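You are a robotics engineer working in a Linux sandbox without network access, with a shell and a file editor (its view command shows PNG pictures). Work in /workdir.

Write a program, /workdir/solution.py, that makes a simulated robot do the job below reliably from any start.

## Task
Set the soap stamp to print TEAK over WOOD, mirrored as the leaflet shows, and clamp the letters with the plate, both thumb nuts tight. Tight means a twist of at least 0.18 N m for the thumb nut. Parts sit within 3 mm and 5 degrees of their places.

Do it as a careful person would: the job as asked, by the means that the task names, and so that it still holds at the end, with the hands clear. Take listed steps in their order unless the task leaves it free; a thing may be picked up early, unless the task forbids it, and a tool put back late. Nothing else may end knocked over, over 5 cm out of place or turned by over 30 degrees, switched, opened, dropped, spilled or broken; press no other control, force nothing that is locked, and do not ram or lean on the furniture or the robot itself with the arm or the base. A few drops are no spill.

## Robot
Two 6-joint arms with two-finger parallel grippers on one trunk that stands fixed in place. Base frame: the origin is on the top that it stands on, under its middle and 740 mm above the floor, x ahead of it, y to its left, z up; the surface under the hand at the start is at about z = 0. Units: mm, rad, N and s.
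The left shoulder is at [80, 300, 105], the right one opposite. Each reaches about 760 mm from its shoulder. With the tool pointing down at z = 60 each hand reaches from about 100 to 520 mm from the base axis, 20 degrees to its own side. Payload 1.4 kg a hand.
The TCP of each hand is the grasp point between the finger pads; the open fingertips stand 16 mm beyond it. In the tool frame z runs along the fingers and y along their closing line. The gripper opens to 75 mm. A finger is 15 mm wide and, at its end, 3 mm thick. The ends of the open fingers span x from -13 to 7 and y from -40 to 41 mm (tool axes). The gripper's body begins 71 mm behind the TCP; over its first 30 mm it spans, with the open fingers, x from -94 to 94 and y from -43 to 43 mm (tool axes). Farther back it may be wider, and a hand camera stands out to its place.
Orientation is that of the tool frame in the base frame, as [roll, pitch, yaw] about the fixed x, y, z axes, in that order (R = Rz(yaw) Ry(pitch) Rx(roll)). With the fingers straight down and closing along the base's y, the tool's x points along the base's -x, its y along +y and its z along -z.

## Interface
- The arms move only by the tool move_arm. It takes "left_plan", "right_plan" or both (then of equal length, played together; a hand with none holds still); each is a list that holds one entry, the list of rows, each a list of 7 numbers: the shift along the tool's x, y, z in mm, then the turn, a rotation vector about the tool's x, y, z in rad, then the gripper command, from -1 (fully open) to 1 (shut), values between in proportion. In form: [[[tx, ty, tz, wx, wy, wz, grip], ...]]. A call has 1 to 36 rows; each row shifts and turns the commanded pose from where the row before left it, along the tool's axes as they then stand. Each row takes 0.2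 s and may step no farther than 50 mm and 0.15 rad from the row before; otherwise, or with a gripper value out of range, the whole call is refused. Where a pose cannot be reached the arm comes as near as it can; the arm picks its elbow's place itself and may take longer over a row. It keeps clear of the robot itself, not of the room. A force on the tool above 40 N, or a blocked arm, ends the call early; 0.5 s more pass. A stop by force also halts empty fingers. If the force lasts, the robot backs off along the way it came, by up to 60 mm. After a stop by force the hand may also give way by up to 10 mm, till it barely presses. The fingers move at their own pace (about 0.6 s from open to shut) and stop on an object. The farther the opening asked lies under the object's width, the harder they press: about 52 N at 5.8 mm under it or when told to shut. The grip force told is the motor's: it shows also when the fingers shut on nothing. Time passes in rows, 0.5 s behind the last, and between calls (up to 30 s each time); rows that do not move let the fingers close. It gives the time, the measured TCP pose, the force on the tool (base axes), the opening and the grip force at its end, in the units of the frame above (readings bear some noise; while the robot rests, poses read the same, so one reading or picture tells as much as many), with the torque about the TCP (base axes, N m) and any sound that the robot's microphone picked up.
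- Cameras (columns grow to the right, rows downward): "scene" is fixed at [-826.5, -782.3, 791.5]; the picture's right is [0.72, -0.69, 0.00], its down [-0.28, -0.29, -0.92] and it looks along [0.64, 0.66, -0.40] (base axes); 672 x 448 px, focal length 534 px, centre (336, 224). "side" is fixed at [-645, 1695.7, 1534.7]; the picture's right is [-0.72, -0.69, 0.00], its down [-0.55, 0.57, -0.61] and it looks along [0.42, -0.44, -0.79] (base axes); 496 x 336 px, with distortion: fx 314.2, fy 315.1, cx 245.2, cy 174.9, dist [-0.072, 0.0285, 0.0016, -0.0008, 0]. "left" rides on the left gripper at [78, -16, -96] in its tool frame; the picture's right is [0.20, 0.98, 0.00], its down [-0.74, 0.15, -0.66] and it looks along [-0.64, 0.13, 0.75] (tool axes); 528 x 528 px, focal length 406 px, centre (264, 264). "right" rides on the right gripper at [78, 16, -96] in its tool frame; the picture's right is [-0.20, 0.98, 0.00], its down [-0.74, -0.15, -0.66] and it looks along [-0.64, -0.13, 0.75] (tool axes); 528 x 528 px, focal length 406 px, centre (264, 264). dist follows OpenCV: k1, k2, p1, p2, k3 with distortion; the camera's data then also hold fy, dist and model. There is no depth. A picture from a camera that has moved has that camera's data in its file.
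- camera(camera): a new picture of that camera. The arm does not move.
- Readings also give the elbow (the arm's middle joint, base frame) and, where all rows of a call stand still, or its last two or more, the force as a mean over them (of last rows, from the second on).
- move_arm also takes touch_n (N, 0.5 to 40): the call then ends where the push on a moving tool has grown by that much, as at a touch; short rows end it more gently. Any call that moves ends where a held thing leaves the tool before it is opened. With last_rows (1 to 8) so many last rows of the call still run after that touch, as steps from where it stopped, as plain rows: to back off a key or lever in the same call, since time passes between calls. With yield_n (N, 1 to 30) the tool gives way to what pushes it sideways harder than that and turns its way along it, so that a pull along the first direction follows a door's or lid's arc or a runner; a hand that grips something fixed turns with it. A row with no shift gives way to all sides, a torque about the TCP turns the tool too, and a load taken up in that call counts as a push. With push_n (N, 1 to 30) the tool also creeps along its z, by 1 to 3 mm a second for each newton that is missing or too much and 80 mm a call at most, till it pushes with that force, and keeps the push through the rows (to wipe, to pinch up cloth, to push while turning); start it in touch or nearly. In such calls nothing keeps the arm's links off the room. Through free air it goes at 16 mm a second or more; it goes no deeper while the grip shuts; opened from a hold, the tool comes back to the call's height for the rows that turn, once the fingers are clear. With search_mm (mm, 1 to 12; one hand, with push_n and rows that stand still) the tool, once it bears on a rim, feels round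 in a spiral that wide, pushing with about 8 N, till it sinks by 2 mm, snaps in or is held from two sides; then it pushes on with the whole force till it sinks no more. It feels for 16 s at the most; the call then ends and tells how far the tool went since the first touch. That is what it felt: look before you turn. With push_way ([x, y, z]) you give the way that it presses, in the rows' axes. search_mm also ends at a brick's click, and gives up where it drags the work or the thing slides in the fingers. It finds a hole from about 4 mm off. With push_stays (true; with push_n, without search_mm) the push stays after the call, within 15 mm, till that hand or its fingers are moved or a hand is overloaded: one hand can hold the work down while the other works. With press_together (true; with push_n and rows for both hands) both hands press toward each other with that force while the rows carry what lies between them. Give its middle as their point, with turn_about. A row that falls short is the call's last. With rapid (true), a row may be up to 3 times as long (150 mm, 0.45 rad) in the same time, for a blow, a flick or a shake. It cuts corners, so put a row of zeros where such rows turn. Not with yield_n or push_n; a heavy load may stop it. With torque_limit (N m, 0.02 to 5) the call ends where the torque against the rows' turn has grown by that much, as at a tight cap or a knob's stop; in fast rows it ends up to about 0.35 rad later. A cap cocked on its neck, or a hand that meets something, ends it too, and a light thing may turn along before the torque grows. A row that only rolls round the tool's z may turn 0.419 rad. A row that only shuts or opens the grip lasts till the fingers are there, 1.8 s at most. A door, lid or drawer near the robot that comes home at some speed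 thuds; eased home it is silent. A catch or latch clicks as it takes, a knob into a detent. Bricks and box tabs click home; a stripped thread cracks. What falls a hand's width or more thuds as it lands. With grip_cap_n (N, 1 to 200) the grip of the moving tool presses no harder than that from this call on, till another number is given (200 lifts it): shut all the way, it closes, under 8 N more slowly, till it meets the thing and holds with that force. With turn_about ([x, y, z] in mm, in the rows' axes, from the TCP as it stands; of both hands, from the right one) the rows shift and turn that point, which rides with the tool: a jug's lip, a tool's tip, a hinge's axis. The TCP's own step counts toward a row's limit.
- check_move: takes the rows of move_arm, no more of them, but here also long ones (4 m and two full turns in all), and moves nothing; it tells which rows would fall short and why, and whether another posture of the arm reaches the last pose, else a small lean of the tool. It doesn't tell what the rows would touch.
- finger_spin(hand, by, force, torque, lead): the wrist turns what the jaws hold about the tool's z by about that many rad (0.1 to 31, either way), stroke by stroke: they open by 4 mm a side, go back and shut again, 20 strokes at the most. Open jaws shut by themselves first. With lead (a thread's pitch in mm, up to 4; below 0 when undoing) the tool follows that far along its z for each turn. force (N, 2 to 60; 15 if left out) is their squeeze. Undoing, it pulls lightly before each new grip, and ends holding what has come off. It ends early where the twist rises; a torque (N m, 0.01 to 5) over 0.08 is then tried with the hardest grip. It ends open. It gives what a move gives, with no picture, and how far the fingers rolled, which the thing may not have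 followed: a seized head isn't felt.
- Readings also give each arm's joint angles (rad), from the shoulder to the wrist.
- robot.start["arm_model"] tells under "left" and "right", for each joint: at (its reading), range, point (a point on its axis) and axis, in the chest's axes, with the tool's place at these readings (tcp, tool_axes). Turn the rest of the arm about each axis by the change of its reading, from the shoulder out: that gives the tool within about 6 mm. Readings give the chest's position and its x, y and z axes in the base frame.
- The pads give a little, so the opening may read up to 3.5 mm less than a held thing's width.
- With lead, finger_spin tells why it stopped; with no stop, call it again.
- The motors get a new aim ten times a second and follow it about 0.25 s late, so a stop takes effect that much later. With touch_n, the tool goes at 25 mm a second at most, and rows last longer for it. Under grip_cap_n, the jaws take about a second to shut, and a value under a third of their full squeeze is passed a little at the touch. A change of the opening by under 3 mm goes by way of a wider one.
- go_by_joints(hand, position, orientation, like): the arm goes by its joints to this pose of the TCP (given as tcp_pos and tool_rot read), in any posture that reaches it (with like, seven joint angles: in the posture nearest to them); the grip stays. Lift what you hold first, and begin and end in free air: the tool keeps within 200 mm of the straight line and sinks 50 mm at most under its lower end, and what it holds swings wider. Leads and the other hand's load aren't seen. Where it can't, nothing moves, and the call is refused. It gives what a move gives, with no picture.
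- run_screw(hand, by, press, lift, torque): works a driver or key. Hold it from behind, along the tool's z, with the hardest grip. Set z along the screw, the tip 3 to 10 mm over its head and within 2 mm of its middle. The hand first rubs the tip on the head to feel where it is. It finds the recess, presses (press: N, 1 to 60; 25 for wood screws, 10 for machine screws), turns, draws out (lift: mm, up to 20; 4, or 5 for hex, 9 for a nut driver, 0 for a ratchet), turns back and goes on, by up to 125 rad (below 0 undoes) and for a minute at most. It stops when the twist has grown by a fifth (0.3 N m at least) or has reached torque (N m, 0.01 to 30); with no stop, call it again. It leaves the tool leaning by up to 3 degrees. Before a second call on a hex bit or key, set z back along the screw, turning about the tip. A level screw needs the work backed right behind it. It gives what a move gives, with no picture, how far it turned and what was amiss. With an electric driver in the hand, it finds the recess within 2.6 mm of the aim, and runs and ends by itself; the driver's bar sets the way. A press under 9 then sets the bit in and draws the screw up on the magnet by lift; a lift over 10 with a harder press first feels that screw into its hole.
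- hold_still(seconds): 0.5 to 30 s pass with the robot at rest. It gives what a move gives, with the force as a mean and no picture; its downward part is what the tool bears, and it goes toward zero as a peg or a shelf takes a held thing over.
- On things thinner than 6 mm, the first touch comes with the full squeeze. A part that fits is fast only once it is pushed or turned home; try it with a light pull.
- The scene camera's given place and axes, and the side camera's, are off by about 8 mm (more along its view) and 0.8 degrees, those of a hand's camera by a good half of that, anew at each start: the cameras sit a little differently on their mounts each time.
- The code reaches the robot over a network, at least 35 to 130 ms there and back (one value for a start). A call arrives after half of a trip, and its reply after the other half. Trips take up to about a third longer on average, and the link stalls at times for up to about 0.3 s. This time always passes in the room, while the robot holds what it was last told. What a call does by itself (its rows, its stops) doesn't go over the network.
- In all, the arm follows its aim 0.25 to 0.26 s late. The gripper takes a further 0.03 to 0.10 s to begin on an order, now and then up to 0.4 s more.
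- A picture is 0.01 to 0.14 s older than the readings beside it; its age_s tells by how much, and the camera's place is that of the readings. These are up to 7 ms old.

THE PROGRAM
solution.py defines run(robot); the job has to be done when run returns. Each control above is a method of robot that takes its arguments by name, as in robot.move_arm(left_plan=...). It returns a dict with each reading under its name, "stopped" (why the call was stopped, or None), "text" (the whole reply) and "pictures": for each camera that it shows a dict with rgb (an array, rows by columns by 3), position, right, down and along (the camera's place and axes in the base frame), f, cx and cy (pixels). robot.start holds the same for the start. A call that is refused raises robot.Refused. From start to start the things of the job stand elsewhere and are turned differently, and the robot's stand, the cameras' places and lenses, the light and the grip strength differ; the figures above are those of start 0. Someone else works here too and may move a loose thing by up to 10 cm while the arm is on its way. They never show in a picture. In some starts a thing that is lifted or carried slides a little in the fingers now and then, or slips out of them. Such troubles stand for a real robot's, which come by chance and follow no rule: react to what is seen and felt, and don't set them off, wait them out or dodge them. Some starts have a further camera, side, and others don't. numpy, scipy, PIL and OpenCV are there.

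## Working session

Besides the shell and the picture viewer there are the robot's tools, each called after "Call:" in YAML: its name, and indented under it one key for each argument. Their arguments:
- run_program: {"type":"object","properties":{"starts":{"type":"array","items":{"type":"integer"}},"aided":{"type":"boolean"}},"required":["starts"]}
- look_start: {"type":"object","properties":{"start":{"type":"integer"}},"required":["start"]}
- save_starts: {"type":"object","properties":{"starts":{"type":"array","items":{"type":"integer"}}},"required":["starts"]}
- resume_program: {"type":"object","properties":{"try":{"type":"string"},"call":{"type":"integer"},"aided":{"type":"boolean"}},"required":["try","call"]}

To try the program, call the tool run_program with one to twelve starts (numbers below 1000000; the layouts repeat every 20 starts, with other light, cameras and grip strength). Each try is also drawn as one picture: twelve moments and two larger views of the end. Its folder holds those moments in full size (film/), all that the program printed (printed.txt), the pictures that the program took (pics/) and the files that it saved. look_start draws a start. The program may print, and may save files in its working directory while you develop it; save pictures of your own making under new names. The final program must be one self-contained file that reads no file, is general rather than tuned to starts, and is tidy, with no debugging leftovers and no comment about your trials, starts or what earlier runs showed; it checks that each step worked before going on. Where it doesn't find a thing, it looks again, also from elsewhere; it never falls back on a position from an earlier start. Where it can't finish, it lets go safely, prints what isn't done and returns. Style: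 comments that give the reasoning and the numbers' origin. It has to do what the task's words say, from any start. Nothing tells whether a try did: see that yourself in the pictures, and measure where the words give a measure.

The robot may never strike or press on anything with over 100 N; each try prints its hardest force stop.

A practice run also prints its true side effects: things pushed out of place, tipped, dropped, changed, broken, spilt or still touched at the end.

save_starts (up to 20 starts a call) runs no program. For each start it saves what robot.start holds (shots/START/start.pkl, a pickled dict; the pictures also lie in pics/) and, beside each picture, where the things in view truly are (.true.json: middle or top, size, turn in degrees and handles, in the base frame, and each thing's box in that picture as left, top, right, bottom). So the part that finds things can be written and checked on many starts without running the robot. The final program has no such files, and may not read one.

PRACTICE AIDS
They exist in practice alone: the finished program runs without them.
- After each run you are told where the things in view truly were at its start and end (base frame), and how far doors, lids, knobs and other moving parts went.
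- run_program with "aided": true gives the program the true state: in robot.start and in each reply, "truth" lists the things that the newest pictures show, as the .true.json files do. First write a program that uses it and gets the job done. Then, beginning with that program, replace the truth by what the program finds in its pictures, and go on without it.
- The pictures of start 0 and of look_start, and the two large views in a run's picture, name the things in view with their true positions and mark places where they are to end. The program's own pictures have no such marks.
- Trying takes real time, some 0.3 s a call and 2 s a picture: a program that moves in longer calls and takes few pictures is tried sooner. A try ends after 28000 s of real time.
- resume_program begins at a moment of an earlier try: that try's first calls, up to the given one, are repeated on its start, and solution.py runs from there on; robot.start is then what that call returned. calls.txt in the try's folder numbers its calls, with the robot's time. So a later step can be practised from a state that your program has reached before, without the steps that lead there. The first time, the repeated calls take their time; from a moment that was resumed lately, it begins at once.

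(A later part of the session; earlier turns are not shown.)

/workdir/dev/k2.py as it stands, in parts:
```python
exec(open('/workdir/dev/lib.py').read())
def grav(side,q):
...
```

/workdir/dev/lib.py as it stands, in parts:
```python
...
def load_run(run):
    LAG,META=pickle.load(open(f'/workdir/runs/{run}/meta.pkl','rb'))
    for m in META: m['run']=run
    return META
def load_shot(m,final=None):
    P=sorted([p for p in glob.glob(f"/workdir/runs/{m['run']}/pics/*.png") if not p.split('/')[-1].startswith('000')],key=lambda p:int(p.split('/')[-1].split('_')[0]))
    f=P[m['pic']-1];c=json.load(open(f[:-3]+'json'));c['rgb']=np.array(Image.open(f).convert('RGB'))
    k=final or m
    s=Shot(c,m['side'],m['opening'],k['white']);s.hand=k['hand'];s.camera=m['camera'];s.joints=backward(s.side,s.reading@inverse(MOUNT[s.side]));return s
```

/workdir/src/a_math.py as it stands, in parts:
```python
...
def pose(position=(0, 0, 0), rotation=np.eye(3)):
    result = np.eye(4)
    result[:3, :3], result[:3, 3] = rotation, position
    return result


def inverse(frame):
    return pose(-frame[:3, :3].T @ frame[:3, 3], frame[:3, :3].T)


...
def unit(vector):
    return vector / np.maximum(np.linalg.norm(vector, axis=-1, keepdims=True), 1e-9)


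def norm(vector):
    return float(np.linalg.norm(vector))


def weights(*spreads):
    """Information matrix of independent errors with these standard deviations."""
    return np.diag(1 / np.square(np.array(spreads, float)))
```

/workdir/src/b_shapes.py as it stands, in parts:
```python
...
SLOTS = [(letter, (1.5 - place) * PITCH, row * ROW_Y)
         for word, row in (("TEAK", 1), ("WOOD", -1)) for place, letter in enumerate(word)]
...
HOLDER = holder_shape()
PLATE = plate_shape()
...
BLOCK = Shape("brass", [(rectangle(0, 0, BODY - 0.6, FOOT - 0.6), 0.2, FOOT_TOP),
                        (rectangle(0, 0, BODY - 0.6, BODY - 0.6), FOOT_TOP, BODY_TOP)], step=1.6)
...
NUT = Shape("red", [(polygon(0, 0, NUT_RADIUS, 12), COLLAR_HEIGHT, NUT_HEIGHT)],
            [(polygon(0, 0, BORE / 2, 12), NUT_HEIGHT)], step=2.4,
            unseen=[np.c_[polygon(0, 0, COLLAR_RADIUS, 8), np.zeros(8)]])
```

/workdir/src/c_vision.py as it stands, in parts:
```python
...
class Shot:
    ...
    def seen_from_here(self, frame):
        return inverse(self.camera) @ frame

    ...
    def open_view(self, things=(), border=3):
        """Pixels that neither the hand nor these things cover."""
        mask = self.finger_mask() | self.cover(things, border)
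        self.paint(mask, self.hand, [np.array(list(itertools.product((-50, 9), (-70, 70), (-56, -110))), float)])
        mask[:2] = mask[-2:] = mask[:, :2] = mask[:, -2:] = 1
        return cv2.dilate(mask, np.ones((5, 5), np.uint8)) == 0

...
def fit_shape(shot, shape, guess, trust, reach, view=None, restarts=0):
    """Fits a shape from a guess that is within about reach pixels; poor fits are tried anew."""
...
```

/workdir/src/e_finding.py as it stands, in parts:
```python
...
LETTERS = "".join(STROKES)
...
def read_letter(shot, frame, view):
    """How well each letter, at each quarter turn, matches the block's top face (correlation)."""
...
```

```bash
cd /workdir && cut -c1-260 runs/014_start5/log.txt | sed -n '1,200p'
```

```text
[c0 p0 t790] PLAN red None 0.00 w3.7 [412. -24.  18.] yaw -5 tilt 0 | true nut d=[-0.5  0.7  0.6] yaw 123.0 tilt 0
[c0 p0 t790]      right direct grip [ 0.  0. 23.] z [ 0.  0. -1.] joints [34. 43. 65. 69. 91. 81.] cpu 0
[c2 p1 t795]   take None 0.00 w4.2 [-0.09  0.2   0.09] [ 0.06 -0.56  4.03] | true nut d=[-0.7  0.9  0.7] yaw 123.0 tilt 0
[c4 p2 t797]   take None 0.00 w5.2 [ 0.92 -0.85 -0.45] [ 0.23 -0.86  5.02] | true nut d=[ 0.2 -0.3  0.1] yaw 123.0 tilt 0
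[c6 p2 t800]   grip w 26.2 miss [ 0.21  0.22 -0.97] [-0.21  0.04 -0.15] f [-1.4 -0.7  0.1]
[c8 p3 t801]   fit hold 0.71 46 [ 1.47 -0.76  0.86] [0.51 0.36 0.31]
[c10 p4 t808]   fit hold 0.66 45 [ 0.01 -0.35 -0.26] [-0.12 -0.14  0.28]
[c10 p4 t808]   fit holder 0.94 96 [-0.71  0.14 -0.9 ] [-0.1  -0.16  0.22]
[c12 p4 t812]    tap (5, 0) [ 6.1  -0.03 -0.83] yaw -120.0 f [ 0.9  2.1 10.4] tq [0.03 0.08 0.02] w 26.2 
[c15 p4 t816]    tap (3.5, 0) [ 4.93  0.54 -0.96] yaw -120.1 f [ 1.9  2.1 10.6] tq [ 0.02  0.08 -0.01] w 26.2 
[c18 p4 t821]    tap (2.5, 0) [ 2.83  0.97 -0.79] yaw -120.0 f [0.9 2.  9.7] tq [ 0.04  0.09 -0.05] w 26.2 
[c21 p4 t825]    tap (1.5, 0) [ 2.02  0.03 -0.97] yaw -120.0 f [ 0.9  1.3 10.3] tq [0.05 0.1  0.01] w 26.2 
[c24 p4 t830]    tap (-4, 0) [-4.03  0.14 -1.15] yaw -120.0 f [ 0.4  1.1 10.6] tq [-0.03  0.04  0.  ] w 26.2 
[c27 p4 t834]    tap (-3, 0) [-3.04  0.45 -0.83] yaw -120.0 f [ 1.8  2.2 10.1] tq [ 0.01  0.08 -0.02] w 26.2 
[c30 p4 t838]    tap (-2, 0) [-2.16 -0.46 -0.92] yaw -120.0 f [0.7 1.7 8.2] tq [-0.02  0.04 -0.02] w 26.2 
[c33 p4 t843]    tap (-1, 0) [-0.41 -0.6  -1.09] yaw -120.1 f [ 0.3  2.5 10.5] tq [-0.02  0.01 -0.01] w 26.2 
[c36 p4 t847]    tap (0, 3) [ 0.55  2.87 -0.97] yaw -120.1 f [-0.6  0.6 10. ] tq [0.05 0.07 0.01] w 26.2 
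[c39 p4 t852]    tap (0, -3) [ 1.11 -2.06 -1.39] yaw -120.0 f [ 1.6  1.5 11. ] tq [0.01 0.04 0.02] w 26.2 
[c42 p4 t856]    tap (0, 2) [ 0.4   1.15 -3.04] yaw -120.1 f [2.2 1.6 4.2] tq [-0.02  0.43  0.02] w 26.2 
[c45 p4 t861]    tap (0, -2) [ 0.83 -1.85 -0.95] yaw -119.9 f [-0.4  1.3  7.6] tq [ 0.02  0.04 -0.02] w 26.2 
[c48 p4 t865]    tap (0, 0) [ 0.13 -0.02 -1.18] yaw -120.1 f [ 0.7  2.6 11.7] tq [-0.02  0.07  0.  ] w 26.2 
[c52 p5 t869]    on [-0.54 -0.76 -1.39] yaw -120.0 f [0.1 1.9 9.3] tq [-0.03  0.05 -0.01] w 26.2 ([346.0, -102.0, 47.0], -89.0, 0, [39.0, 55.0])
[c53 p5 t871]    side (4, 0) [ 1.79  0.48 -3.23] yaw -119.9 f [2.2 2.1 4.6] tq [-0.19  0.5  -0.02] w 26.2 
[c54 p5 t873]    side (-4, 0) [-0.45 -0.65 -3.29] yaw -120.1 f [-2.3 -5.  -0.1] tq [ 0.27 -0.17  0.03] w 26.1 
[c55 p5 t874]    side (0, 4) [ 1.63  0.94 -3.36] yaw -120.4 f [-3.5  0.5  0.4] tq [-0.16 -0.38  0.05] w 26.1 
[c56 p5 t876]    side (0, -4) [-0.33 -1.29 -2.77] yaw -119.9 f [ 3.6 -0.4  1.6] tq [-0.11  0.36 -0.05] w 26.1 
[c57 p5 t877]    side (0, 0) [ 1.    0.24 -3.29] yaw -120.1 f [-0.9 -2.8 -0.7] tq [ 0.08 -0.12  0.03] w 26.1 
[c57 p5 t877] [1 1 1 0 0 0 0 1 1 1 1 1 1 1 1 0 0]
[c58 p5 t883] stroke 0 got 3.13 of 3.14 total 3.1 None lag [ 0.35  0.1  -1.74  0.31 -0.01 -0.82]
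[c59 p6 t883]    turned [ 0.81 -0.91 -3.86] yaw 60.8 f [ 0.3 -1.   3.5] tq [ 0.08 -0.14  0.07] w 26.1 ([346.0, -104.0, 43.0], 91.0, 0, [35.0, 52.0])
[c62 p6 t892]    regrip [-0.62 -1.4  -2.95] yaw -90.0 f [-0.3 -0.5  0. ] tq [-0.07 -0.02 -0.03] w 26.1 
[c63 p6 t899] stroke 1 got 3.65 of 3.67 total 6.8 None lag [-0.72 -0.51 -2.03  0.31 -0.06 -0.88]
[c64 p7 t899]    turned [ 1.96 -0.83 -4.33] yaw 60.9 f [-0.1 -1.5  5.3] tq [-0.04 -0.27  0.05] w 25.9 ([346.0, -104.0, 43.0], -119.0, 0, [35.0, 51.0])
[c67 p7 t908]    regrip [ 1.02  0.26 -4.63] yaw -90.0 f [1.2 1.  1.1] tq [0.01 0.   0.  ] w 26.1 
[c68 p7 t916] stroke 2 got 3.65 of 3.67 total 10.4 None lag [ 0.62  0.28  0.31  0.14 -0.12 -0.88]
[c69 p8 t916]    turned [ 0.83 -0.2  -4.93] yaw 60.8 f [0.9 0.8 0. ] tq [ 0.04 -0.11  0.  ] w 26.1 ([347.0, -104.0, 42.0], 31.0, 0, [34.0, 50.0])
[c72 p8 t925]    regrip [ 0.35  0.36 -4.33] yaw -89.8 f [-0.2  0.2 -0.5] tq [0.06 0.   0.01] w 26.2 
[c73 p8 t932] stroke 3 got 3.65 of 3.67 total 14.1 None lag [-0.52  0.6  -0.34  0.14 -0.24 -0.78]
[c74 p9 t932]    turned [ 1.74  0.1  -5.31] yaw 60.7 f [-0.1  0.6  2.5] tq [-0.03 -0.44  0.02] w 26.1 ([347.0, -104.0, 42.0], -179.0, 0, [34.0, 50.0])
[c77 p9 t941]    regrip [ 0.44 -0.09 -5.19] yaw -90.0 f [-1.1  0.1 -0.2] tq [0.01 0.01 0.  ] w 26.2 
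[c78 p9 t948] stroke 4 got 3.66 of 3.67 total 17.7 None lag [-1.49  0.3  -0.12 -0.08 -0.14 -0.49]
[c79 p10 t948]    turned [ 2.77  0.21 -5.97] yaw 60.5 f [2.3 0.6 1.7] tq [-0.14  0.09  0.06] w 26.1 ([346.0, -104.0, 41.0], -29.0, 0, [33.0, 49.0])
[c82 p10 t957]    regrip [ 1.01  0.21 -6.2 ] yaw -90.0 f [ 0.2 -0.2  0.2] tq [ 0.11 -0.1  -0.01] w 26.2 
[c83 p10 t964] stroke 5 got 3.66 of 3.67 total 21.4 None lag [ 0.17 -0.03 -0.15 -0.08  0.15 -0.47]
[c84 p11 t964]    turned [ 1.01 -0.3  -6.63] yaw 60.4 f [1.9 0.4 0. ] tq [-0.06  0.35 -0.05] w 26.2 ([347.0, -104.0, 41.0], 121.0, 0, [33.0, 49.0])
[c87 p11 t973]    regrip [ 0.98  0.35 -6.33] yaw -89.9 f [-2.1 -1.  -0.5] tq [ 0.   -0.05  0.02] w 26.2 
[c88 p11 t980] stroke 6 got 3.66 of 3.67 total 25.1 None lag [-1.46  0.52  0.02 -0.08 -0.37 -0.44]
[c89 p12 t980]    turned [ 2.51  0.38 -7.07] yaw 60.5 f [1.5 1.6 0.2] tq [-0.09  0.02  0.05] w 26.1 ([347.0, -104.0, 40.0], -89.0, 0, [32.0, 48.0])
[c92 p12 t990]    regrip [ 0.74  0.28 -6.67] yaw -90.0 f [-2.1 -1.6  0.5] tq [ 0.12 -0.15  0.03] w 26.2 
[c93 p12 t997] stroke 7 got 3.65 of 3.67 total 28.7 None lag [ 0.28 -0.08 -0.51  0.14 -0.13 -0.66]
[c94 p13 t997]    turned [ 1.01 -0.69 -7.41] yaw 60.6 f [ 0.8 -0.1  1.1] tq [ 0.06 -0.06  0.03] w 26.2 ([347.0, -104.0, 39.0], 61.0, 0, [31.0, 47.0])
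[c97 p13 t1006]    regrip [ 1.14  0.19 -7.84] yaw -89.9 f [-1.5 -1.  -0.4] tq [-0.03  0.06 -0.03] w 26.2 
[c98 p13 t1013] stroke 8 got 3.65 of 3.67 total 32.4 None lag [-0.22  0.17 -0.07  0.14 -0.24 -0.66]
[c99 p14 t1013]    turned [ 1.68 -0.14 -8.2 ] yaw 60.7 f [2.6 1.  0.8] tq [0.07 0.23 0.06] w 26.2 ([347.0, -104.0, 39.0], -148.0, 0, [31.0, 47.0])
[c102 p14 t1022]    regrip [ 1.28  0.74 -7.63] yaw -89.9 f [ 1.2  0.4 -0.3] tq [-0.14  0.23  0.  ] w 26.2 
[c103 p14 t1029] stroke 9 got 3.66 of 3.67 total 36.0 None lag [ 0.87  0.01 -0.78  0.2  -0.09 -0.37]
[c104 p15 t1029]    turned [ 0.45 -1.14 -8.24] yaw 60.3 f [ 2.1 -0.7  0. ] tq [-0.05  0.35  0.07] w 26.2 ([347.0, -104.0, 38.0], 1.0, 0, [30.0, 46.0])
[c107 p15 t1038]    regrip [ 1.01  0.16 -8.43] yaw -89.9 f [-0.9 -0.4  0.6] tq [ 0.18 -0.22  0.  ] w 26.2 
[c108 p15 t1043] move_arm stop: stopped in row 19 (right hand): the torque grew by the amount asked; the commanded pose is now the measured one | stopped in row 19 (right hand): the torque grew by the amount asked; the commanded pose is now the measured one
[c108 p15 t1043] stroke 10 got 2.11 of 3.67 total 38.1 stopped in row 19 (right hand): the torque grew by the amount asked; the commanded pose is now the measured one lag [ 0.79 -0.23 -0.06  0.11  0.35  0.03]
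[c109 p16 t1043]    turned [ 1.81 -0.98 -9.17] yaw 148.8 f [0.6 1.9 0.7] tq [-0.39 -0.06 -0.1 ] w 26.2 ([346.0, -104.0, 38.0], -120.0, 0, [30.0, 46.0])
[c110 p16 t1044] move_arm stop: stopped in row 3 (right hand): the torque grew by the amount asked; the commanded pose is now the measured one | stopped in row 3 (right hand): the torque grew by the amount asked; the commanded pose is now the measured one
[c110 p16 t1044] more stopped in row 3 (right hand): the torque grew by the amount asked; the commanded pose is now the measured one [ 0.41 -1.16 -0.23  0.12  0.35  0.06]
[c111 p17 t1044]    more [ 2.26 -0.74 -9.05] yaw 148.6 f [-0.3 -0.3  0.4] tq [0.   0.01 0.  ] w 26.2 ([346.0, -104.0, 38.0], -120.0, 0, [30.0, 46.0])
[c116 p18 t1049] ([346.0, -104.0, 38.0], -120.0, 0, [30.0, 46.0])
[c116 p18 t1049] PLAN red None 0.00 w2.8 [161. -99.  17.] yaw -0 tilt 0 | true nut d=[-0.8 -1.2 -0.1] yaw 96.0 tilt 0
[c116 p18 t1049]      left direct grip [ 0.  0. 23.] z [ 0.  0. -1.] joints [68. 34. 80. 65. 90. 82.] cpu 3
[c119 p19 t1058]   take None 0.00 w3.9 [-1.63  1.61  0.47] [-0.18 -0.18  5.28] | true nut d=[-2.5  0.5  0.4] yaw 96.0 tilt 0
[c121 p20 t1060]   take None 0.00 w4.8 [-1.47  2.06  0.48] [0.08 0.05 4.46] | true nut d=[-2.3  0.9  0.4] yaw 96.0 tilt 0
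[c123 p20 t1063]   grip w 26.1 miss [-0.3   0.71  1.05] [-0.14  0.14  0.4 ] f [ 0.   0.6 -0.2]
[c125 p21 t1064]   fit hold 0.69 47 [-0.5  -0.46  0.47] [-0.03  0.24 -0.12]
[c127 p22 t1068]   fit hold 0.62 42 [ 0.37  0.08 -0.57] [-0.14 -0.01 -0.01]
[c127 p22 t1068]   fit holder 0.85 28 [-1.43 -0.09 -1.22] [ 0.13 -0.12 -0.61]
[c129 p22 t1072]    tap (0, 0) [ 0.16 -0.8  -3.21] yaw 120.0 f [ 3.4 -1.5  5.8] tq [ 0.17  0.16 -0.05] w 26.1 
[c133 p23 t1076]    on [-1.12 -0.24 -3.  ] yaw 120.0 f [-0.4 -0.1  2.3] tq [-0.05 -0.03  0.04] w 26.1 ([347.0, 45.0, 44.0], 121.0, 0, [36.0, 52.0])
[c134 p23 t1078]    side (4, 0) [ 1.16 -1.62 -3.24] yaw 119.8 f [-2.   2.8  0.5] tq [-0.39 -0.2   0.04] w 26.1 
[c135 p23 t1079]    side (-4, 0) [-1.39 -0.22 -3.25] yaw 120.1 f [ 3.6 -3.7  1.6] tq [ 0.4   0.43 -0.01] w 26.1 
[c136 p23 t1081]    side (0, 4) [-1.21  0.09 -3.27] yaw 119.8 f [-5.2  2.5 -0.6] tq [-0.35 -0.24  0.05] w 26.1 
[c137 p23 t1082]    side (0, -4) [ 0.69 -2.16 -3.04] yaw 120.2 f [4.1 0.3 5.3] tq [0.15 0.47 0.01] w 25.9 
[c138 p23 t1083]    side (0, 0) [ 0.1  -0.8  -3.23] yaw 120.2 f [-1.4  0.8  0.6] tq [-0.03  0.02  0.05] w 25.9 
[c138 p23 t1083] [1 1 1 0 0 0 0 1 1 1 1 1 1 1 1 0 0]
[c139 p23 t1090] stroke 0 got 3.15 of 3.14 total 3.1 None lag [ 1.89 -0.34 -1.18 -0.26  0.34  0.38]
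[c140 p24 t1090]    turned [-1.69  0.41 -4.14] yaw -60.5 f [ 3.5 -5.1  5.4] tq [0.49 0.46 0.08] w 25.9 ([347.0, 45.0, 43.0], -60.0, 0, [35.0, 51.0])
[c143 p24 t1099]    regrip [-1.13 -0.78 -3.55] yaw 149.8 f [-0.5  1.   0.3] tq [-0.04  0.    0.03] w 25.9 
[c144 p24 t1106] stroke 1 got 3.66 of 3.67 total 6.8 None lag [-0.79 -0.59 -1.58 -0.15 -0.34  0.04]
[c145 p25 t1106]    turned [-0.2  -1.64 -4.5 ] yaw -60.1 f [ 2.2 -2.3  5.9] tq [0.22 0.59 0.  ] w 25.9 ([347.0, 45.0, 43.0], 90.0, 0, [35.0, 51.0])
[c148 p25 t1116]    regrip [-0.93 -0.33 -3.76] yaw 150.1 f [1.  0.7 1.6] tq [ 0.02 -0.01  0.01] w 25.9 
[c149 p25 t1123] stroke 2 got 3.66 of 3.67 total 10.5 None lag [ 0.17 -0.17 -0.36 -0.03 -0.16 -0.13]
[c150 p26 t1123]    turned [-1.02 -0.77 -4.16] yaw -59.8 f [ 0.7 -0.9  4.1] tq [-0.02  0.25  0.02] w 25.9 ([347.0, 45.0, 42.0], -119.0, 0, [34.0, 50.0])
[c153 p26 t1132]    regrip [-1.15 -1.06 -5.38] yaw 149.8 f [-1.4  1.9  1. ] tq [-0.1  -0.04  0.01] w 25.9 
[c154 p26 t1139] stroke 3 got 3.66 of 3.67 total 14.1 None lag [-0.25 -0.18  0.46 -0.15 -0.11 -0.02]
[c155 p27 t1139]    turned [-0.56 -1.18 -5.82] yaw -59.9 f [ 3.  -3.6  2.5] tq [0.38 0.43 0.  ] w 25.9 ([347.0, 45.0, 42.0], 31.0, 0, [34.0, 50.0])
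[c158 p27 t1149]    regrip [-1.38 -0.92 -5.84] yaw 149.7 f [-1.1  0.  -0.1] tq [-0.05 -0.04  0.  ] w 25.9 
[c159 p27 t1156] stroke 4 got 3.66 of 3.67 total 17.8 None lag [-0.8  -0.18  0.27  0.14 -0.22 -0.48]
[c160 p28 t1156]    turned [-0.15 -1.5  -6.05] yaw -59.5 f [ 2.2 -1.   2. ] tq [0.04 0.25 0.03] w 25.9 ([347.0, 45.0, 41.0], -179.0, 0, [33.0, 49.0])
[c163 p28 t1165]    regrip [-1.38 -0.51 -5.74] yaw 150.0 f [ 0.9 -1.3  2.7] tq [0.16 0.17 0.02] w 25.9 
[c164 p28 t1172] stroke 5 got 3.66 of 3.67 total 21.5 None lag [ 1.54 -0.29  0.3   0.14 -0.33 -0.42]
[c165 p29 t1172]    turned [-1.56  0.11 -6.58] yaw -59.5 f [ 1.  -2.1  0.6] tq [0.08 0.06 0.03] w 25.9 ([347.0, 45.0, 41.0], -29.0, 0, [33.0, 49.0])
[c168 p29 t1181]    regrip [-1.2  -0.87 -6.94] yaw 150.1 f [0.  1.1 0.4] tq [-0.05 -0.16  0.03] w 25.9 
[c169 p29 t1188] stroke 6 got 3.65 of 3.67 total 25.1 None lag [ 0.21 -0.35  0.71  0.02 -0.62 -0.76]
[c170 p30 t1188]    turned [-0.85 -0.88 -7.51] yaw -59.3 f [ 1.4 -0.6  1.7] tq [-0.04  0.22  0.04] w 25.9 ([347.0, 45.0, 40.0], 121.0, 0, [32.0, 48.0])
[c173 p30 t1198]    regrip [-0.86 -0.76 -7.67] yaw 150.2 f [-2.2  0.6  0.2] tq [-0.08 -0.15  0.06] w 25.9 
[c174 p30 t1204] stroke 7 got 3.66 of 3.67 total 28.8 None lag [ 0.71 -0.3   0.63 -0.09 -0.22 -0.36]
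[c175 p31 t1204]    turned [-1.06 -0.44 -8.26] yaw -59.7 f [ 1.   1.1 -0.7] tq [-0.02  0.25 -0.01] w 25.9 ([347.0, 45.0, 39.0], -89.0, 0, [31.0, 47.0])
[c178 p31 t1214]    regrip [-1.79 -0.42 -7.52] yaw 150.0 f [-1.5  1.5  0.3] tq [-0.09 -0.1   0.02] w 25.9 
[c179 p31 t1221] stroke 8 got 3.66 of 3.67 total 32.4 None lag [ 0.09 -0.23  0.54  0.02 -0.45  0.04]
[c180 p32 t1221]    turned [-0.71 -0.79 -8.33] yaw -60.1 f [-0.9  1.8  0. ] tq [-0.19 -0.05 -0.02] w 25.9 ([347.0, 45.0, 39.0], 60.0, 0, [31.0, 47.0])
[c183 p32 t1230]    regrip [-1.32 -0.58 -7.84] yaw 150.0 f [0.1 0.2 0.9] tq [0.01 0.11 0.01] w 25.9 
[c184 p32 t1237] stroke 9 got 3.66 of 3.67 total 36.1 None lag [-0.25 -0.16  0.06 -0.15 -0.45 -0.36]
[c185 p33 t1237]    turned [-0.2  -1.05 -8.82] yaw -59.7 f [ 1.6 -2.1  2.9] tq [0.14 0.37 0.03] w 25.9 ([347.0, 45.0, 38.0], -149.0, 0, [30.0, 46.0])
[c188 p33 t1246]    regrip [-1.74 -0.74 -9.23] yaw 150.1 f [-1.   2.4  0.3] tq [-0.02  0.03  0.  ] w 25.9 
[c189 p33 t1251] move_arm stop: stopped in row 18 (left hand): the torque grew by the amount asked; the commanded pose is now the measured one | stopped in row 18 (left hand): the torque grew by the amount asked; the commanded pose is now the measured one
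[c189 p33 t1251] stroke 10 got 2.05 of 3.67 total 38.1 stopped in row 18 (left hand): the torque grew by the amount asked; the commanded pose is now the measured one lag [-0.6   0.83 -0.03  0.12 -0.32  0.12]
[c190 p34 t1251]    turned [-0.56  0.47 -8.72] yaw 32.7 f [-0.7 -0.1  0.6] tq [ 0.    0.02 -0.11] w 25.9 ([347.0, 45.0, 38.0], 93.0, 0, [30.0, 46.0])
[c191 p34 t1253] move_arm stop: stopped in row 4 (left hand): the torque grew by the amount asked; the commanded pose is now the measured one | stopped in row 4 (left hand): the torque grew by the amount asked; the commanded pose is now the measured one
[c191 p34 t1253] more stopped in row 4 (left hand): the torque grew by the amount asked; the commanded pose is now the measured one [-0.65  0.19 -0.03  0.06 -0.32  0.07]
[c192 p35 t1253]    more [-0.06 -0.11 -8.92] yaw 32.4 f [ 1.4  0.6 -0.7] tq [-0.06  0.04 -0.03] w 25.9 ([347.0, 45.0, 38.0], 93.0, 0, [30.0, 46.0])
[c197 p36 t1258] ([347.0, 45.0, 38.0], 93.0, 0, [30.0, 46.0])
[c198 p36 t1262] END real 801 cpu 5
```

```bash
cd /workdir && cat > dev/s1.py <<'EOF'
exec(open('/workdir/dev/lib.py').read())
def dbg(*a): pass
SH={'brass':BLOCK,'red':NUT,'steel':PLATE}
rows=[]
for run in ('010_start5','010_start6','010_start4'):
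    M=load_run(run)
    for m in M:
        n=sum(t[3] for t in m['things'])
        if n==0 or m['holder'] is None: continue
        if norm(m['camera'][:3,3]-m['holder'][:3,3])>230: continue
        s=load_shot(m)
        cov=[(s.seen_from_here(t[1]),SH[t[0]]) for t in m['things']]
        load=[(s.hand@inverse(m['grip']),SH[m['held']])] if m['held'] else []
        g=s.seen_from_here(m['holder'])
        fit=fit_shape(s,HOLDER,g,weights(2,2,2,.012,.012,.012),14,s.open_view(cov+load),restarts=6)
        view=s.open_view(load,5);out=''
        for (L,x,y) in SLOTS[:n]:
            r=[]
            for dz in (0,4,7):
                f=fit.frame@pose((x,y,-7+dz));sc=read_letter(s,f,view);i=LETTERS.index(L);own=sc[i,0];o=sc.copy();o[i,::2 if L=='O' else 4]=0;r+=[own,o.max()]
            if r[0]>0:
                ang=np.degrees(np.arccos(unit(inverse(f)[:3,3]-32*Z)[2]));rows.append([fit.share,fit.matched,ang,*r]);out+=f' {L}{ang:.0f}:{r[0]:.2f}/{r[1]:.2f}|{r[2]:.2f}|{r[4]:.2f}'
        if out: print(run[-1],m['pic'],'%.2f'%fit.share,fit.matched,out)
R=np.array(rows);print(len(R),np.percentile(R,[0,2,10,50,90,98,100],axis=0))
EOF
python3 dev/s1.py | cut -c1-230 | tail -62
```

```text
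6 88 0.73 47  E49:0.83/0.65|0.17|0.00 A44:0.90/0.60|0.29|0.01 K40:0.88/0.51|0.06|0.04
6 95 0.61 70  E50:0.83/0.71|0.17|0.00 A47:0.89/0.66|0.20|0.00 K43:0.89/0.53|0.00|0.03
6 96 0.81 54  E49:0.83/0.65|0.14|0.00 A44:0.89/0.60|0.28|0.02 K40:0.88/0.51|0.04|0.04
6 97 0.71 94  T45:0.94/0.75|0.03|0.00 E41:0.84/0.65|0.06|0.10 A38:0.90/0.62|0.50|0.14 K34:0.91/0.54|0.21|0.14
6 98 0.84 65  E48:0.84/0.64|0.18|0.00 A44:0.89/0.61|0.33|0.01 K40:0.88/0.51|0.05|0.05
6 99 0.72 83  T46:0.93/0.74|0.00|0.00 E42:0.81/0.69|0.00|0.04 A38:0.90/0.58|0.35|0.18 K35:0.90/0.53|0.14|0.09
6 100 0.79 61  E49:0.82/0.65|0.17|0.00 A45:0.89/0.62|0.28|0.00 K40:0.87/0.53|0.02|0.02
6 101 0.66 93  T45:0.93/0.76|0.00|0.00 E42:0.80/0.73|0.05|0.09 A38:0.90/0.61|0.49|0.16 K35:0.89/0.55|0.21|0.08
6 102 0.81 55  E50:0.84/0.65|0.10|0.00 A46:0.89/0.62|0.25|0.00 K42:0.88/0.51|0.03|0.03
6 103 0.76 102  T46:0.93/0.76|0.00|0.00 E42:0.82/0.69|0.04|0.08 A39:0.92/0.59|0.47|0.13 K35:0.90/0.52|0.21|0.13
6 104 0.84 64  E49:0.82/0.66|0.18|0.00 A44:0.88/0.64|0.32|0.02 K40:0.89/0.51|0.05|0.06
6 105 0.74 86  T46:0.93/0.74|0.00|0.00 E42:0.83/0.67|0.05|0.04 A39:0.92/0.57|0.35|0.16 K35:0.90/0.54|0.18|0.13
6 106 0.83 57  E50:0.81/0.66|0.14|0.00 A46:0.89/0.61|0.23|0.00 K41:0.88/0.53|0.01|0.03
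6 113 0.67 63  T37:0.91/0.59|0.48|0.12 E40:0.80/0.56|0.47|0.25 A44:0.88/0.63|0.35|0.13 K47:0.90/0.61|0.18|0.16 W27:0.90/0.49|0.87|0.38 O32:0.83/0.83|0.69|0.00
6 114 0.62 45  T44:0.92/0.63|0.10|0.00 E48:0.77/0.55|0.23|0.23 A52:0.84/0.60|0.11|0.15 W36:0.84/0.54|0.00|0.00
6 115 0.73 80  T29:0.95/0.65|0.71|0.02 E32:0.86/0.56|0.55|0.18 A36:0.90/0.59|0.51|0.16 K39:0.89/0.63|0.60|0.00 W21:0.90/0.52|0.86|0.39 O26:0.87/0.87|0.73|0.22
6 116 0.57 48  T46:0.92/0.62|0.08|0.00 E50:0.78/0.60|0.30|0.24 A53:0.81/0.64|0.00|0.10 W37:0.85/0.55|0.00|0.00
6 117 0.73 82  T30:0.94/0.65|0.62|0.03 E33:0.85/0.59|0.39|0.21 A37:0.92/0.57|0.47|0.15 K40:0.87/0.61|0.47|0.00 W22:0.92/0.53|0.87|0.37 O27:0.87/0.87|0.71|0.21
6 118 0.61 51  T46:0.93/0.63|0.03|0.00 E50:0.77/0.59|0.31|0.24 A54:0.83/0.67|0.03|0.05 W38:0.85/0.55|0.00|0.00
6 124 0.67 59  T34:0.91/0.55|0.41|0.26 E37:0.79/0.55|0.47|0.42 A40:0.90/0.59|0.42|0.13 K43:0.89/0.61|0.35|0.11 O27:0.86/0.85|0.76|0.39 O32:0.82/0.82|0.00|0.00
6 125 0.75 61  T41:0.92/0.60|0.41|0.00 E45:0.79/0.57|0.39|0.27 A49:0.89/0.65|0.21|0.06 K53:0.84/0.63|0.00|0.11 W30:0.87/0.51|0.81|0.23
6 126 0.71 66  E30:0.84/0.56|0.51|0.38 A33:0.93/0.58|0.69|0.21 K37:0.91/0.61|0.72|0.00 O22:0.88/0.88|0.81|0.50 O27:0.87/0.87|0.75|0.21
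6 127 0.73 61  T41:0.91/0.59|0.41|0.03 E44:0.78/0.57|0.42|0.28 A48:0.89/0.64|0.24|0.07 K52:0.84/0.62|0.00|0.14 W29:0.87/0.49|0.82|0.23 O36:0.79/0.78|0.00|0.00
6 128 0.74 70  E30:0.85/0.55|0.48|0.40 A33:0.93/0.57|0.67|0.19 K36:0.92/0.58|0.72|0.00 O22:0.88/0.88|0.81|0.54 O26:0.86/0.87|0.75|0.22
6 129 0.66 54  T41:0.92/0.58|0.40|0.00 E45:0.78/0.58|0.41|0.28 A49:0.87/0.64|0.22|0.02 K52:0.84/0.63|0.00|0.15 W30:0.88/0.50|0.84|0.22 O36:0.81/0.81|0.00|0.00
4 107 0.71 88  T57:0.91/0.74|0.00|0.00 E54:0.76/0.72|0.02|0.00 A50:0.89/0.67|0.07|0.27 K47:0.90/0.57|0.00|0.00
4 108 0.72 63  T55:0.92/0.72|0.00|0.00 E51:0.80/0.66|0.17|0.00 A47:0.89/0.60|0.16|0.16 K42:0.90/0.57|0.04|0.04
4 109 0.76 90  T45:0.94/0.73|0.15|0.00 E42:0.82/0.68|0.12|0.28 A38:0.91/0.57|0.46|0.16 K35:0.91/0.57|0.46|0.11
4 110 0.71 60  T58:0.91/0.75|0.00|0.00 E54:0.78/0.67|0.14|0.00 A50:0.89/0.62|0.03|0.42
4 111 0.72 82  T46:0.94/0.74|0.05|0.00 E43:0.80/0.70|0.14|0.20 A39:0.91/0.57|0.42|0.13 K35:0.91/0.56|0.40|0.12
4 112 0.69 58  T56:0.91/0.72|0.00|0.00 E52:0.78/0.66|0.18|0.00 A48:0.89/0.61|0.11|0.32 K44:0.89/0.57|0.00|0.05
4 113 0.73 87  T47:0.93/0.72|0.00|0.00 E44:0.82/0.71|0.13|0.01 A40:0.91/0.59|0.32|0.10 K37:0.90/0.56|0.22|0.13
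4 114 0.69 50  T58:0.92/0.74|0.00|0.00 E54:0.77/0.66|0.08|0.00 A50:0.89/0.61|0.02|0.42 K46:0.77/0.54|0.00|0.00
4 115 0.75 86  T46:0.94/0.74|0.05|0.00 E42:0.79/0.70|0.13|0.22 A39:0.90/0.59|0.44|0.14 K35:0.91/0.56|0.40|0.13
4 116 0.79 67  T55:0.92/0.72|0.00|0.00 E51:0.81/0.63|0.22|0.02 A47:0.89/0.61|0.14|0.24 K43:0.89/0.57|0.00|0.06
4 117 0.73 83  T46:0.93/0.75|0.02|0.00 E43:0.79/0.71|0.16|0.18 A39:0.91/0.57|0.43|0.13 K36:0.91/0.56|0.39|0.14
4 118 0.73 53  T58:0.91/0.73|0.00|0.00 E54:0.79/0.65|0.09|0.00 A50:0.89/0.62|0.03|0.43 K46:0.76/0.54|0.00|0.00
4 119 0.70 72  T52:0.87/0.73|0.00|0.47 E48:0.79/0.61|0.33|0.00 A43:0.86/0.58|0.05|0.20 W55:0.73/0.58|0.00|0.00
4 120 0.65 51  T52:0.85/0.73|0.00|0.42 E48:0.76/0.58|0.31|0.00 W56:0.71/0.55|0.00|0.00
4 121 0.68 54  T52:0.86/0.73|0.00|0.45 E47:0.76/0.58|0.32|0.00 W55:0.71/0.56|0.00|0.00
4 122 0.72 58  T51:0.85/0.73|0.00|0.44 E46:0.76/0.57|0.32|0.00 W55:0.72/0.55|0.00|0.00
4 123 0.73 62  T64:0.80/0.67|0.46|0.00 E60:0.74/0.61|0.00|0.29 A54:0.83/0.53|0.09|0.14
4 124 0.67 72  T72:0.81/0.83|0.00|0.68 E70:0.64/0.70|0.00|0.32 A67:0.83/0.63|0.09|0.03 K65:0.83/0.68|0.00|0.00
4 125 0.89 59  T72:0.72/0.84|0.00|0.00 E70:0.64/0.68|0.00|0.33 A68:0.84/0.65|0.11|0.04 K64:0.84/0.68|0.00|0.00
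4 126 0.74 56  T61:0.86/0.78|0.00|0.00 E58:0.67/0.75|0.00|0.04 A55:0.90/0.65|0.00|0.28 K51:0.89/0.60|0.00|0.00
4 127 0.87 60  E74:0.63/0.62|0.17|0.00 A71:0.79/0.64|0.16|0.00 K69:0.79/0.68|0.00|0.26
4 128 0.72 52  T61:0.85/0.76|0.00|0.00 E59:0.72/0.73|0.00|0.08 A55:0.90/0.63|0.00|0.28 K52:0.89/0.62|0.00|0.00
4 129 0.86 59  E73:0.69/0.66|0.12|0.28 A70:0.79/0.63|0.15|0.02 K68:0.82/0.68|0.00|0.18
4 136 0.64 41  T51:0.57/0.51|0.00|0.00 E55:0.67/0.49|0.17|0.00 A58:0.72/0.61|0.11|0.12 K61:0.73/0.60|0.03|0.00 W45:0.36/0.55|0.18|0.29
4 137 0.77 46  T59:0.90/0.66|0.00|0.00 E63:0.73/0.60|0.18|0.00 A66:0.79/0.62|0.00|0.00 K68:0.78/0.64|0.00|0.00
4 138 0.72 50  T38:0.91/0.65|0.17|0.00 E42:0.78/0.59|0.23|0.31 A45:0.90/0.61|0.25|0.00 K49:0.90/0.68|0.04|0.11 W32:0.84/0.51|0.31|0.20 O37:0.81/0.81|0.20|0.03
4 139 0.75 41  T59:0.89/0.68|0.00|0.00 E63:0.76/0.60|0.17|0.00 A66:0.81/0.65|0.00|0.00 K68:0.76/0.64|0.00|0.00
4 140 0.84 57  T36:0.92/0.67|0.23|0.00 E41:0.79/0.55|0.26|0.27 A44:0.89/0.65|0.33|0.05 K48:0.86/0.67|0.06|0.00 W31:0.84/0.49|0.40|0.23 O36:0.83/0.82|0.27|0.01
4 141 0.78 46  T59:0.90/0.68|0.00|0.00 E62:0.75/0.67|0.23|0.00 A65:0.84/0.66|0.00|0.00 K68:0.77/0.66|0.00|0.00
4 147 0.66 38  T45:0.81/0.55|0.00|0.00 E49:0.75/0.54|0.17|0.13 A53:0.87/0.62|0.00|0.18 K57:0.89/0.69|0.00|0.23 W37:0.75/0.51|0.24|0.16 O44:0.75/0.75|0.07|0.26
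4 148 0.71 39  T52:0.91/0.65|0.00|0.00 E56:0.74/0.60|0.30|0.06 A60:0.86/0.66|0.01|0.35 K63:0.82/0.74|0.00|0.00 W45:0.78/0.56|0.22|0.04
4 149 0.74 40  E38:0.78/0.54|0.50|0.29 A42:0.87/0.60|0.39|0.14 K46:0.91/0.60|0.20|0.00 O33:0.83/0.82|0.43|0.07 O38:0.82/0.82|0.02|0.11
4 150 0.74 42  T55:0.90/0.65|0.00|0.00 E59:0.76/0.62|0.26|0.02 A63:0.84/0.67|0.39|0.41 K66:0.83/0.73|0.00|0.00 W48:0.74/0.58|0.19|0.00
4 151 0.69 36  E39:0.79/0.54|0.46|0.29 A43:0.89/0.60|0.38|0.14 K46:0.91/0.64|0.18|0.00 O33:0.82/0.81|0.43|0.06 O38:0.82/0.81|0.02|0.13
4 152 0.58 47  T54:0.93/0.65|0.00|0.00 E58:0.76/0.63|0.29|0.07 A61:0.87/0.67|0.21|0.54 K64:0.84/0.72|0.03|0.05 W46:0.79/0.57|0.13|0.02 O53:0.76/0.75|0.00|0.00
4 153 0.74 40  E38:0.78/0.54|0.43|0.27 A42:0.88/0.60|0.37|0.16 K46:0.91/0.64|0.16|0.00 O32:0.83/0.81|0.44|0.09 O38:0.82/0.81|0.02|0.14
4 154 0.63 36  T55:0.91/0.67|0.00|0.00 E59:0.74/0.68|0.26|0.00 A63:0.85/0.64|0.35|0.25 K66:0.83/0.69|0.00|0.00 W49:0.75/0.59|0.00|0.00/workdir/src/c_vision.py:107: RuntimeWarning: invalid value encountered in cast
  column, row = np.clip(np.round(pixels), 0, self.size - 1).astype(int).T
Traceback (most recent call last):
  File "/workdir/dev/s1.py", line 15, in <module>
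    fit=fit_shape(s,HOLDER,g,weights(2,2,2,.012,.012,.012),14,s.open_view(cov+load),restarts=6)
  File "/workdir/src/c_vision.py", line 209, in fit_shape
    best = align(shot, matcher, guess, guess, trust, coarse + [(4, True)] * (reach >= 4) + fine)
  File "/workdir/src/c_vision.py", line 181, in align
    matches = matcher(frame, reach, folds)
  File "/workdir/src/c_vision.py", line 205, in matcher
    return match_edges(shot, shape, frame, view, within, folds)
  File "/workdir/src/c_vision.py", line 153, in match_edges
    wanted = (outline & (folds | ~rim) | fold & folds) & shot.look_up(view, shot.project(frame, points))
                                                         ~~~~~~~~~~~~^^^^^^^^^^^^^^^^^^^^^^^^^^^^^^^^^^^
  File "/workdir/src/c_vision.py", line 108, in look_up
    return mask[row, column]
           ~~~~^^^^^^^^^^^^^
IndexError: index -9223372036854775808 is out of bounds for axis 0 with size 528
```

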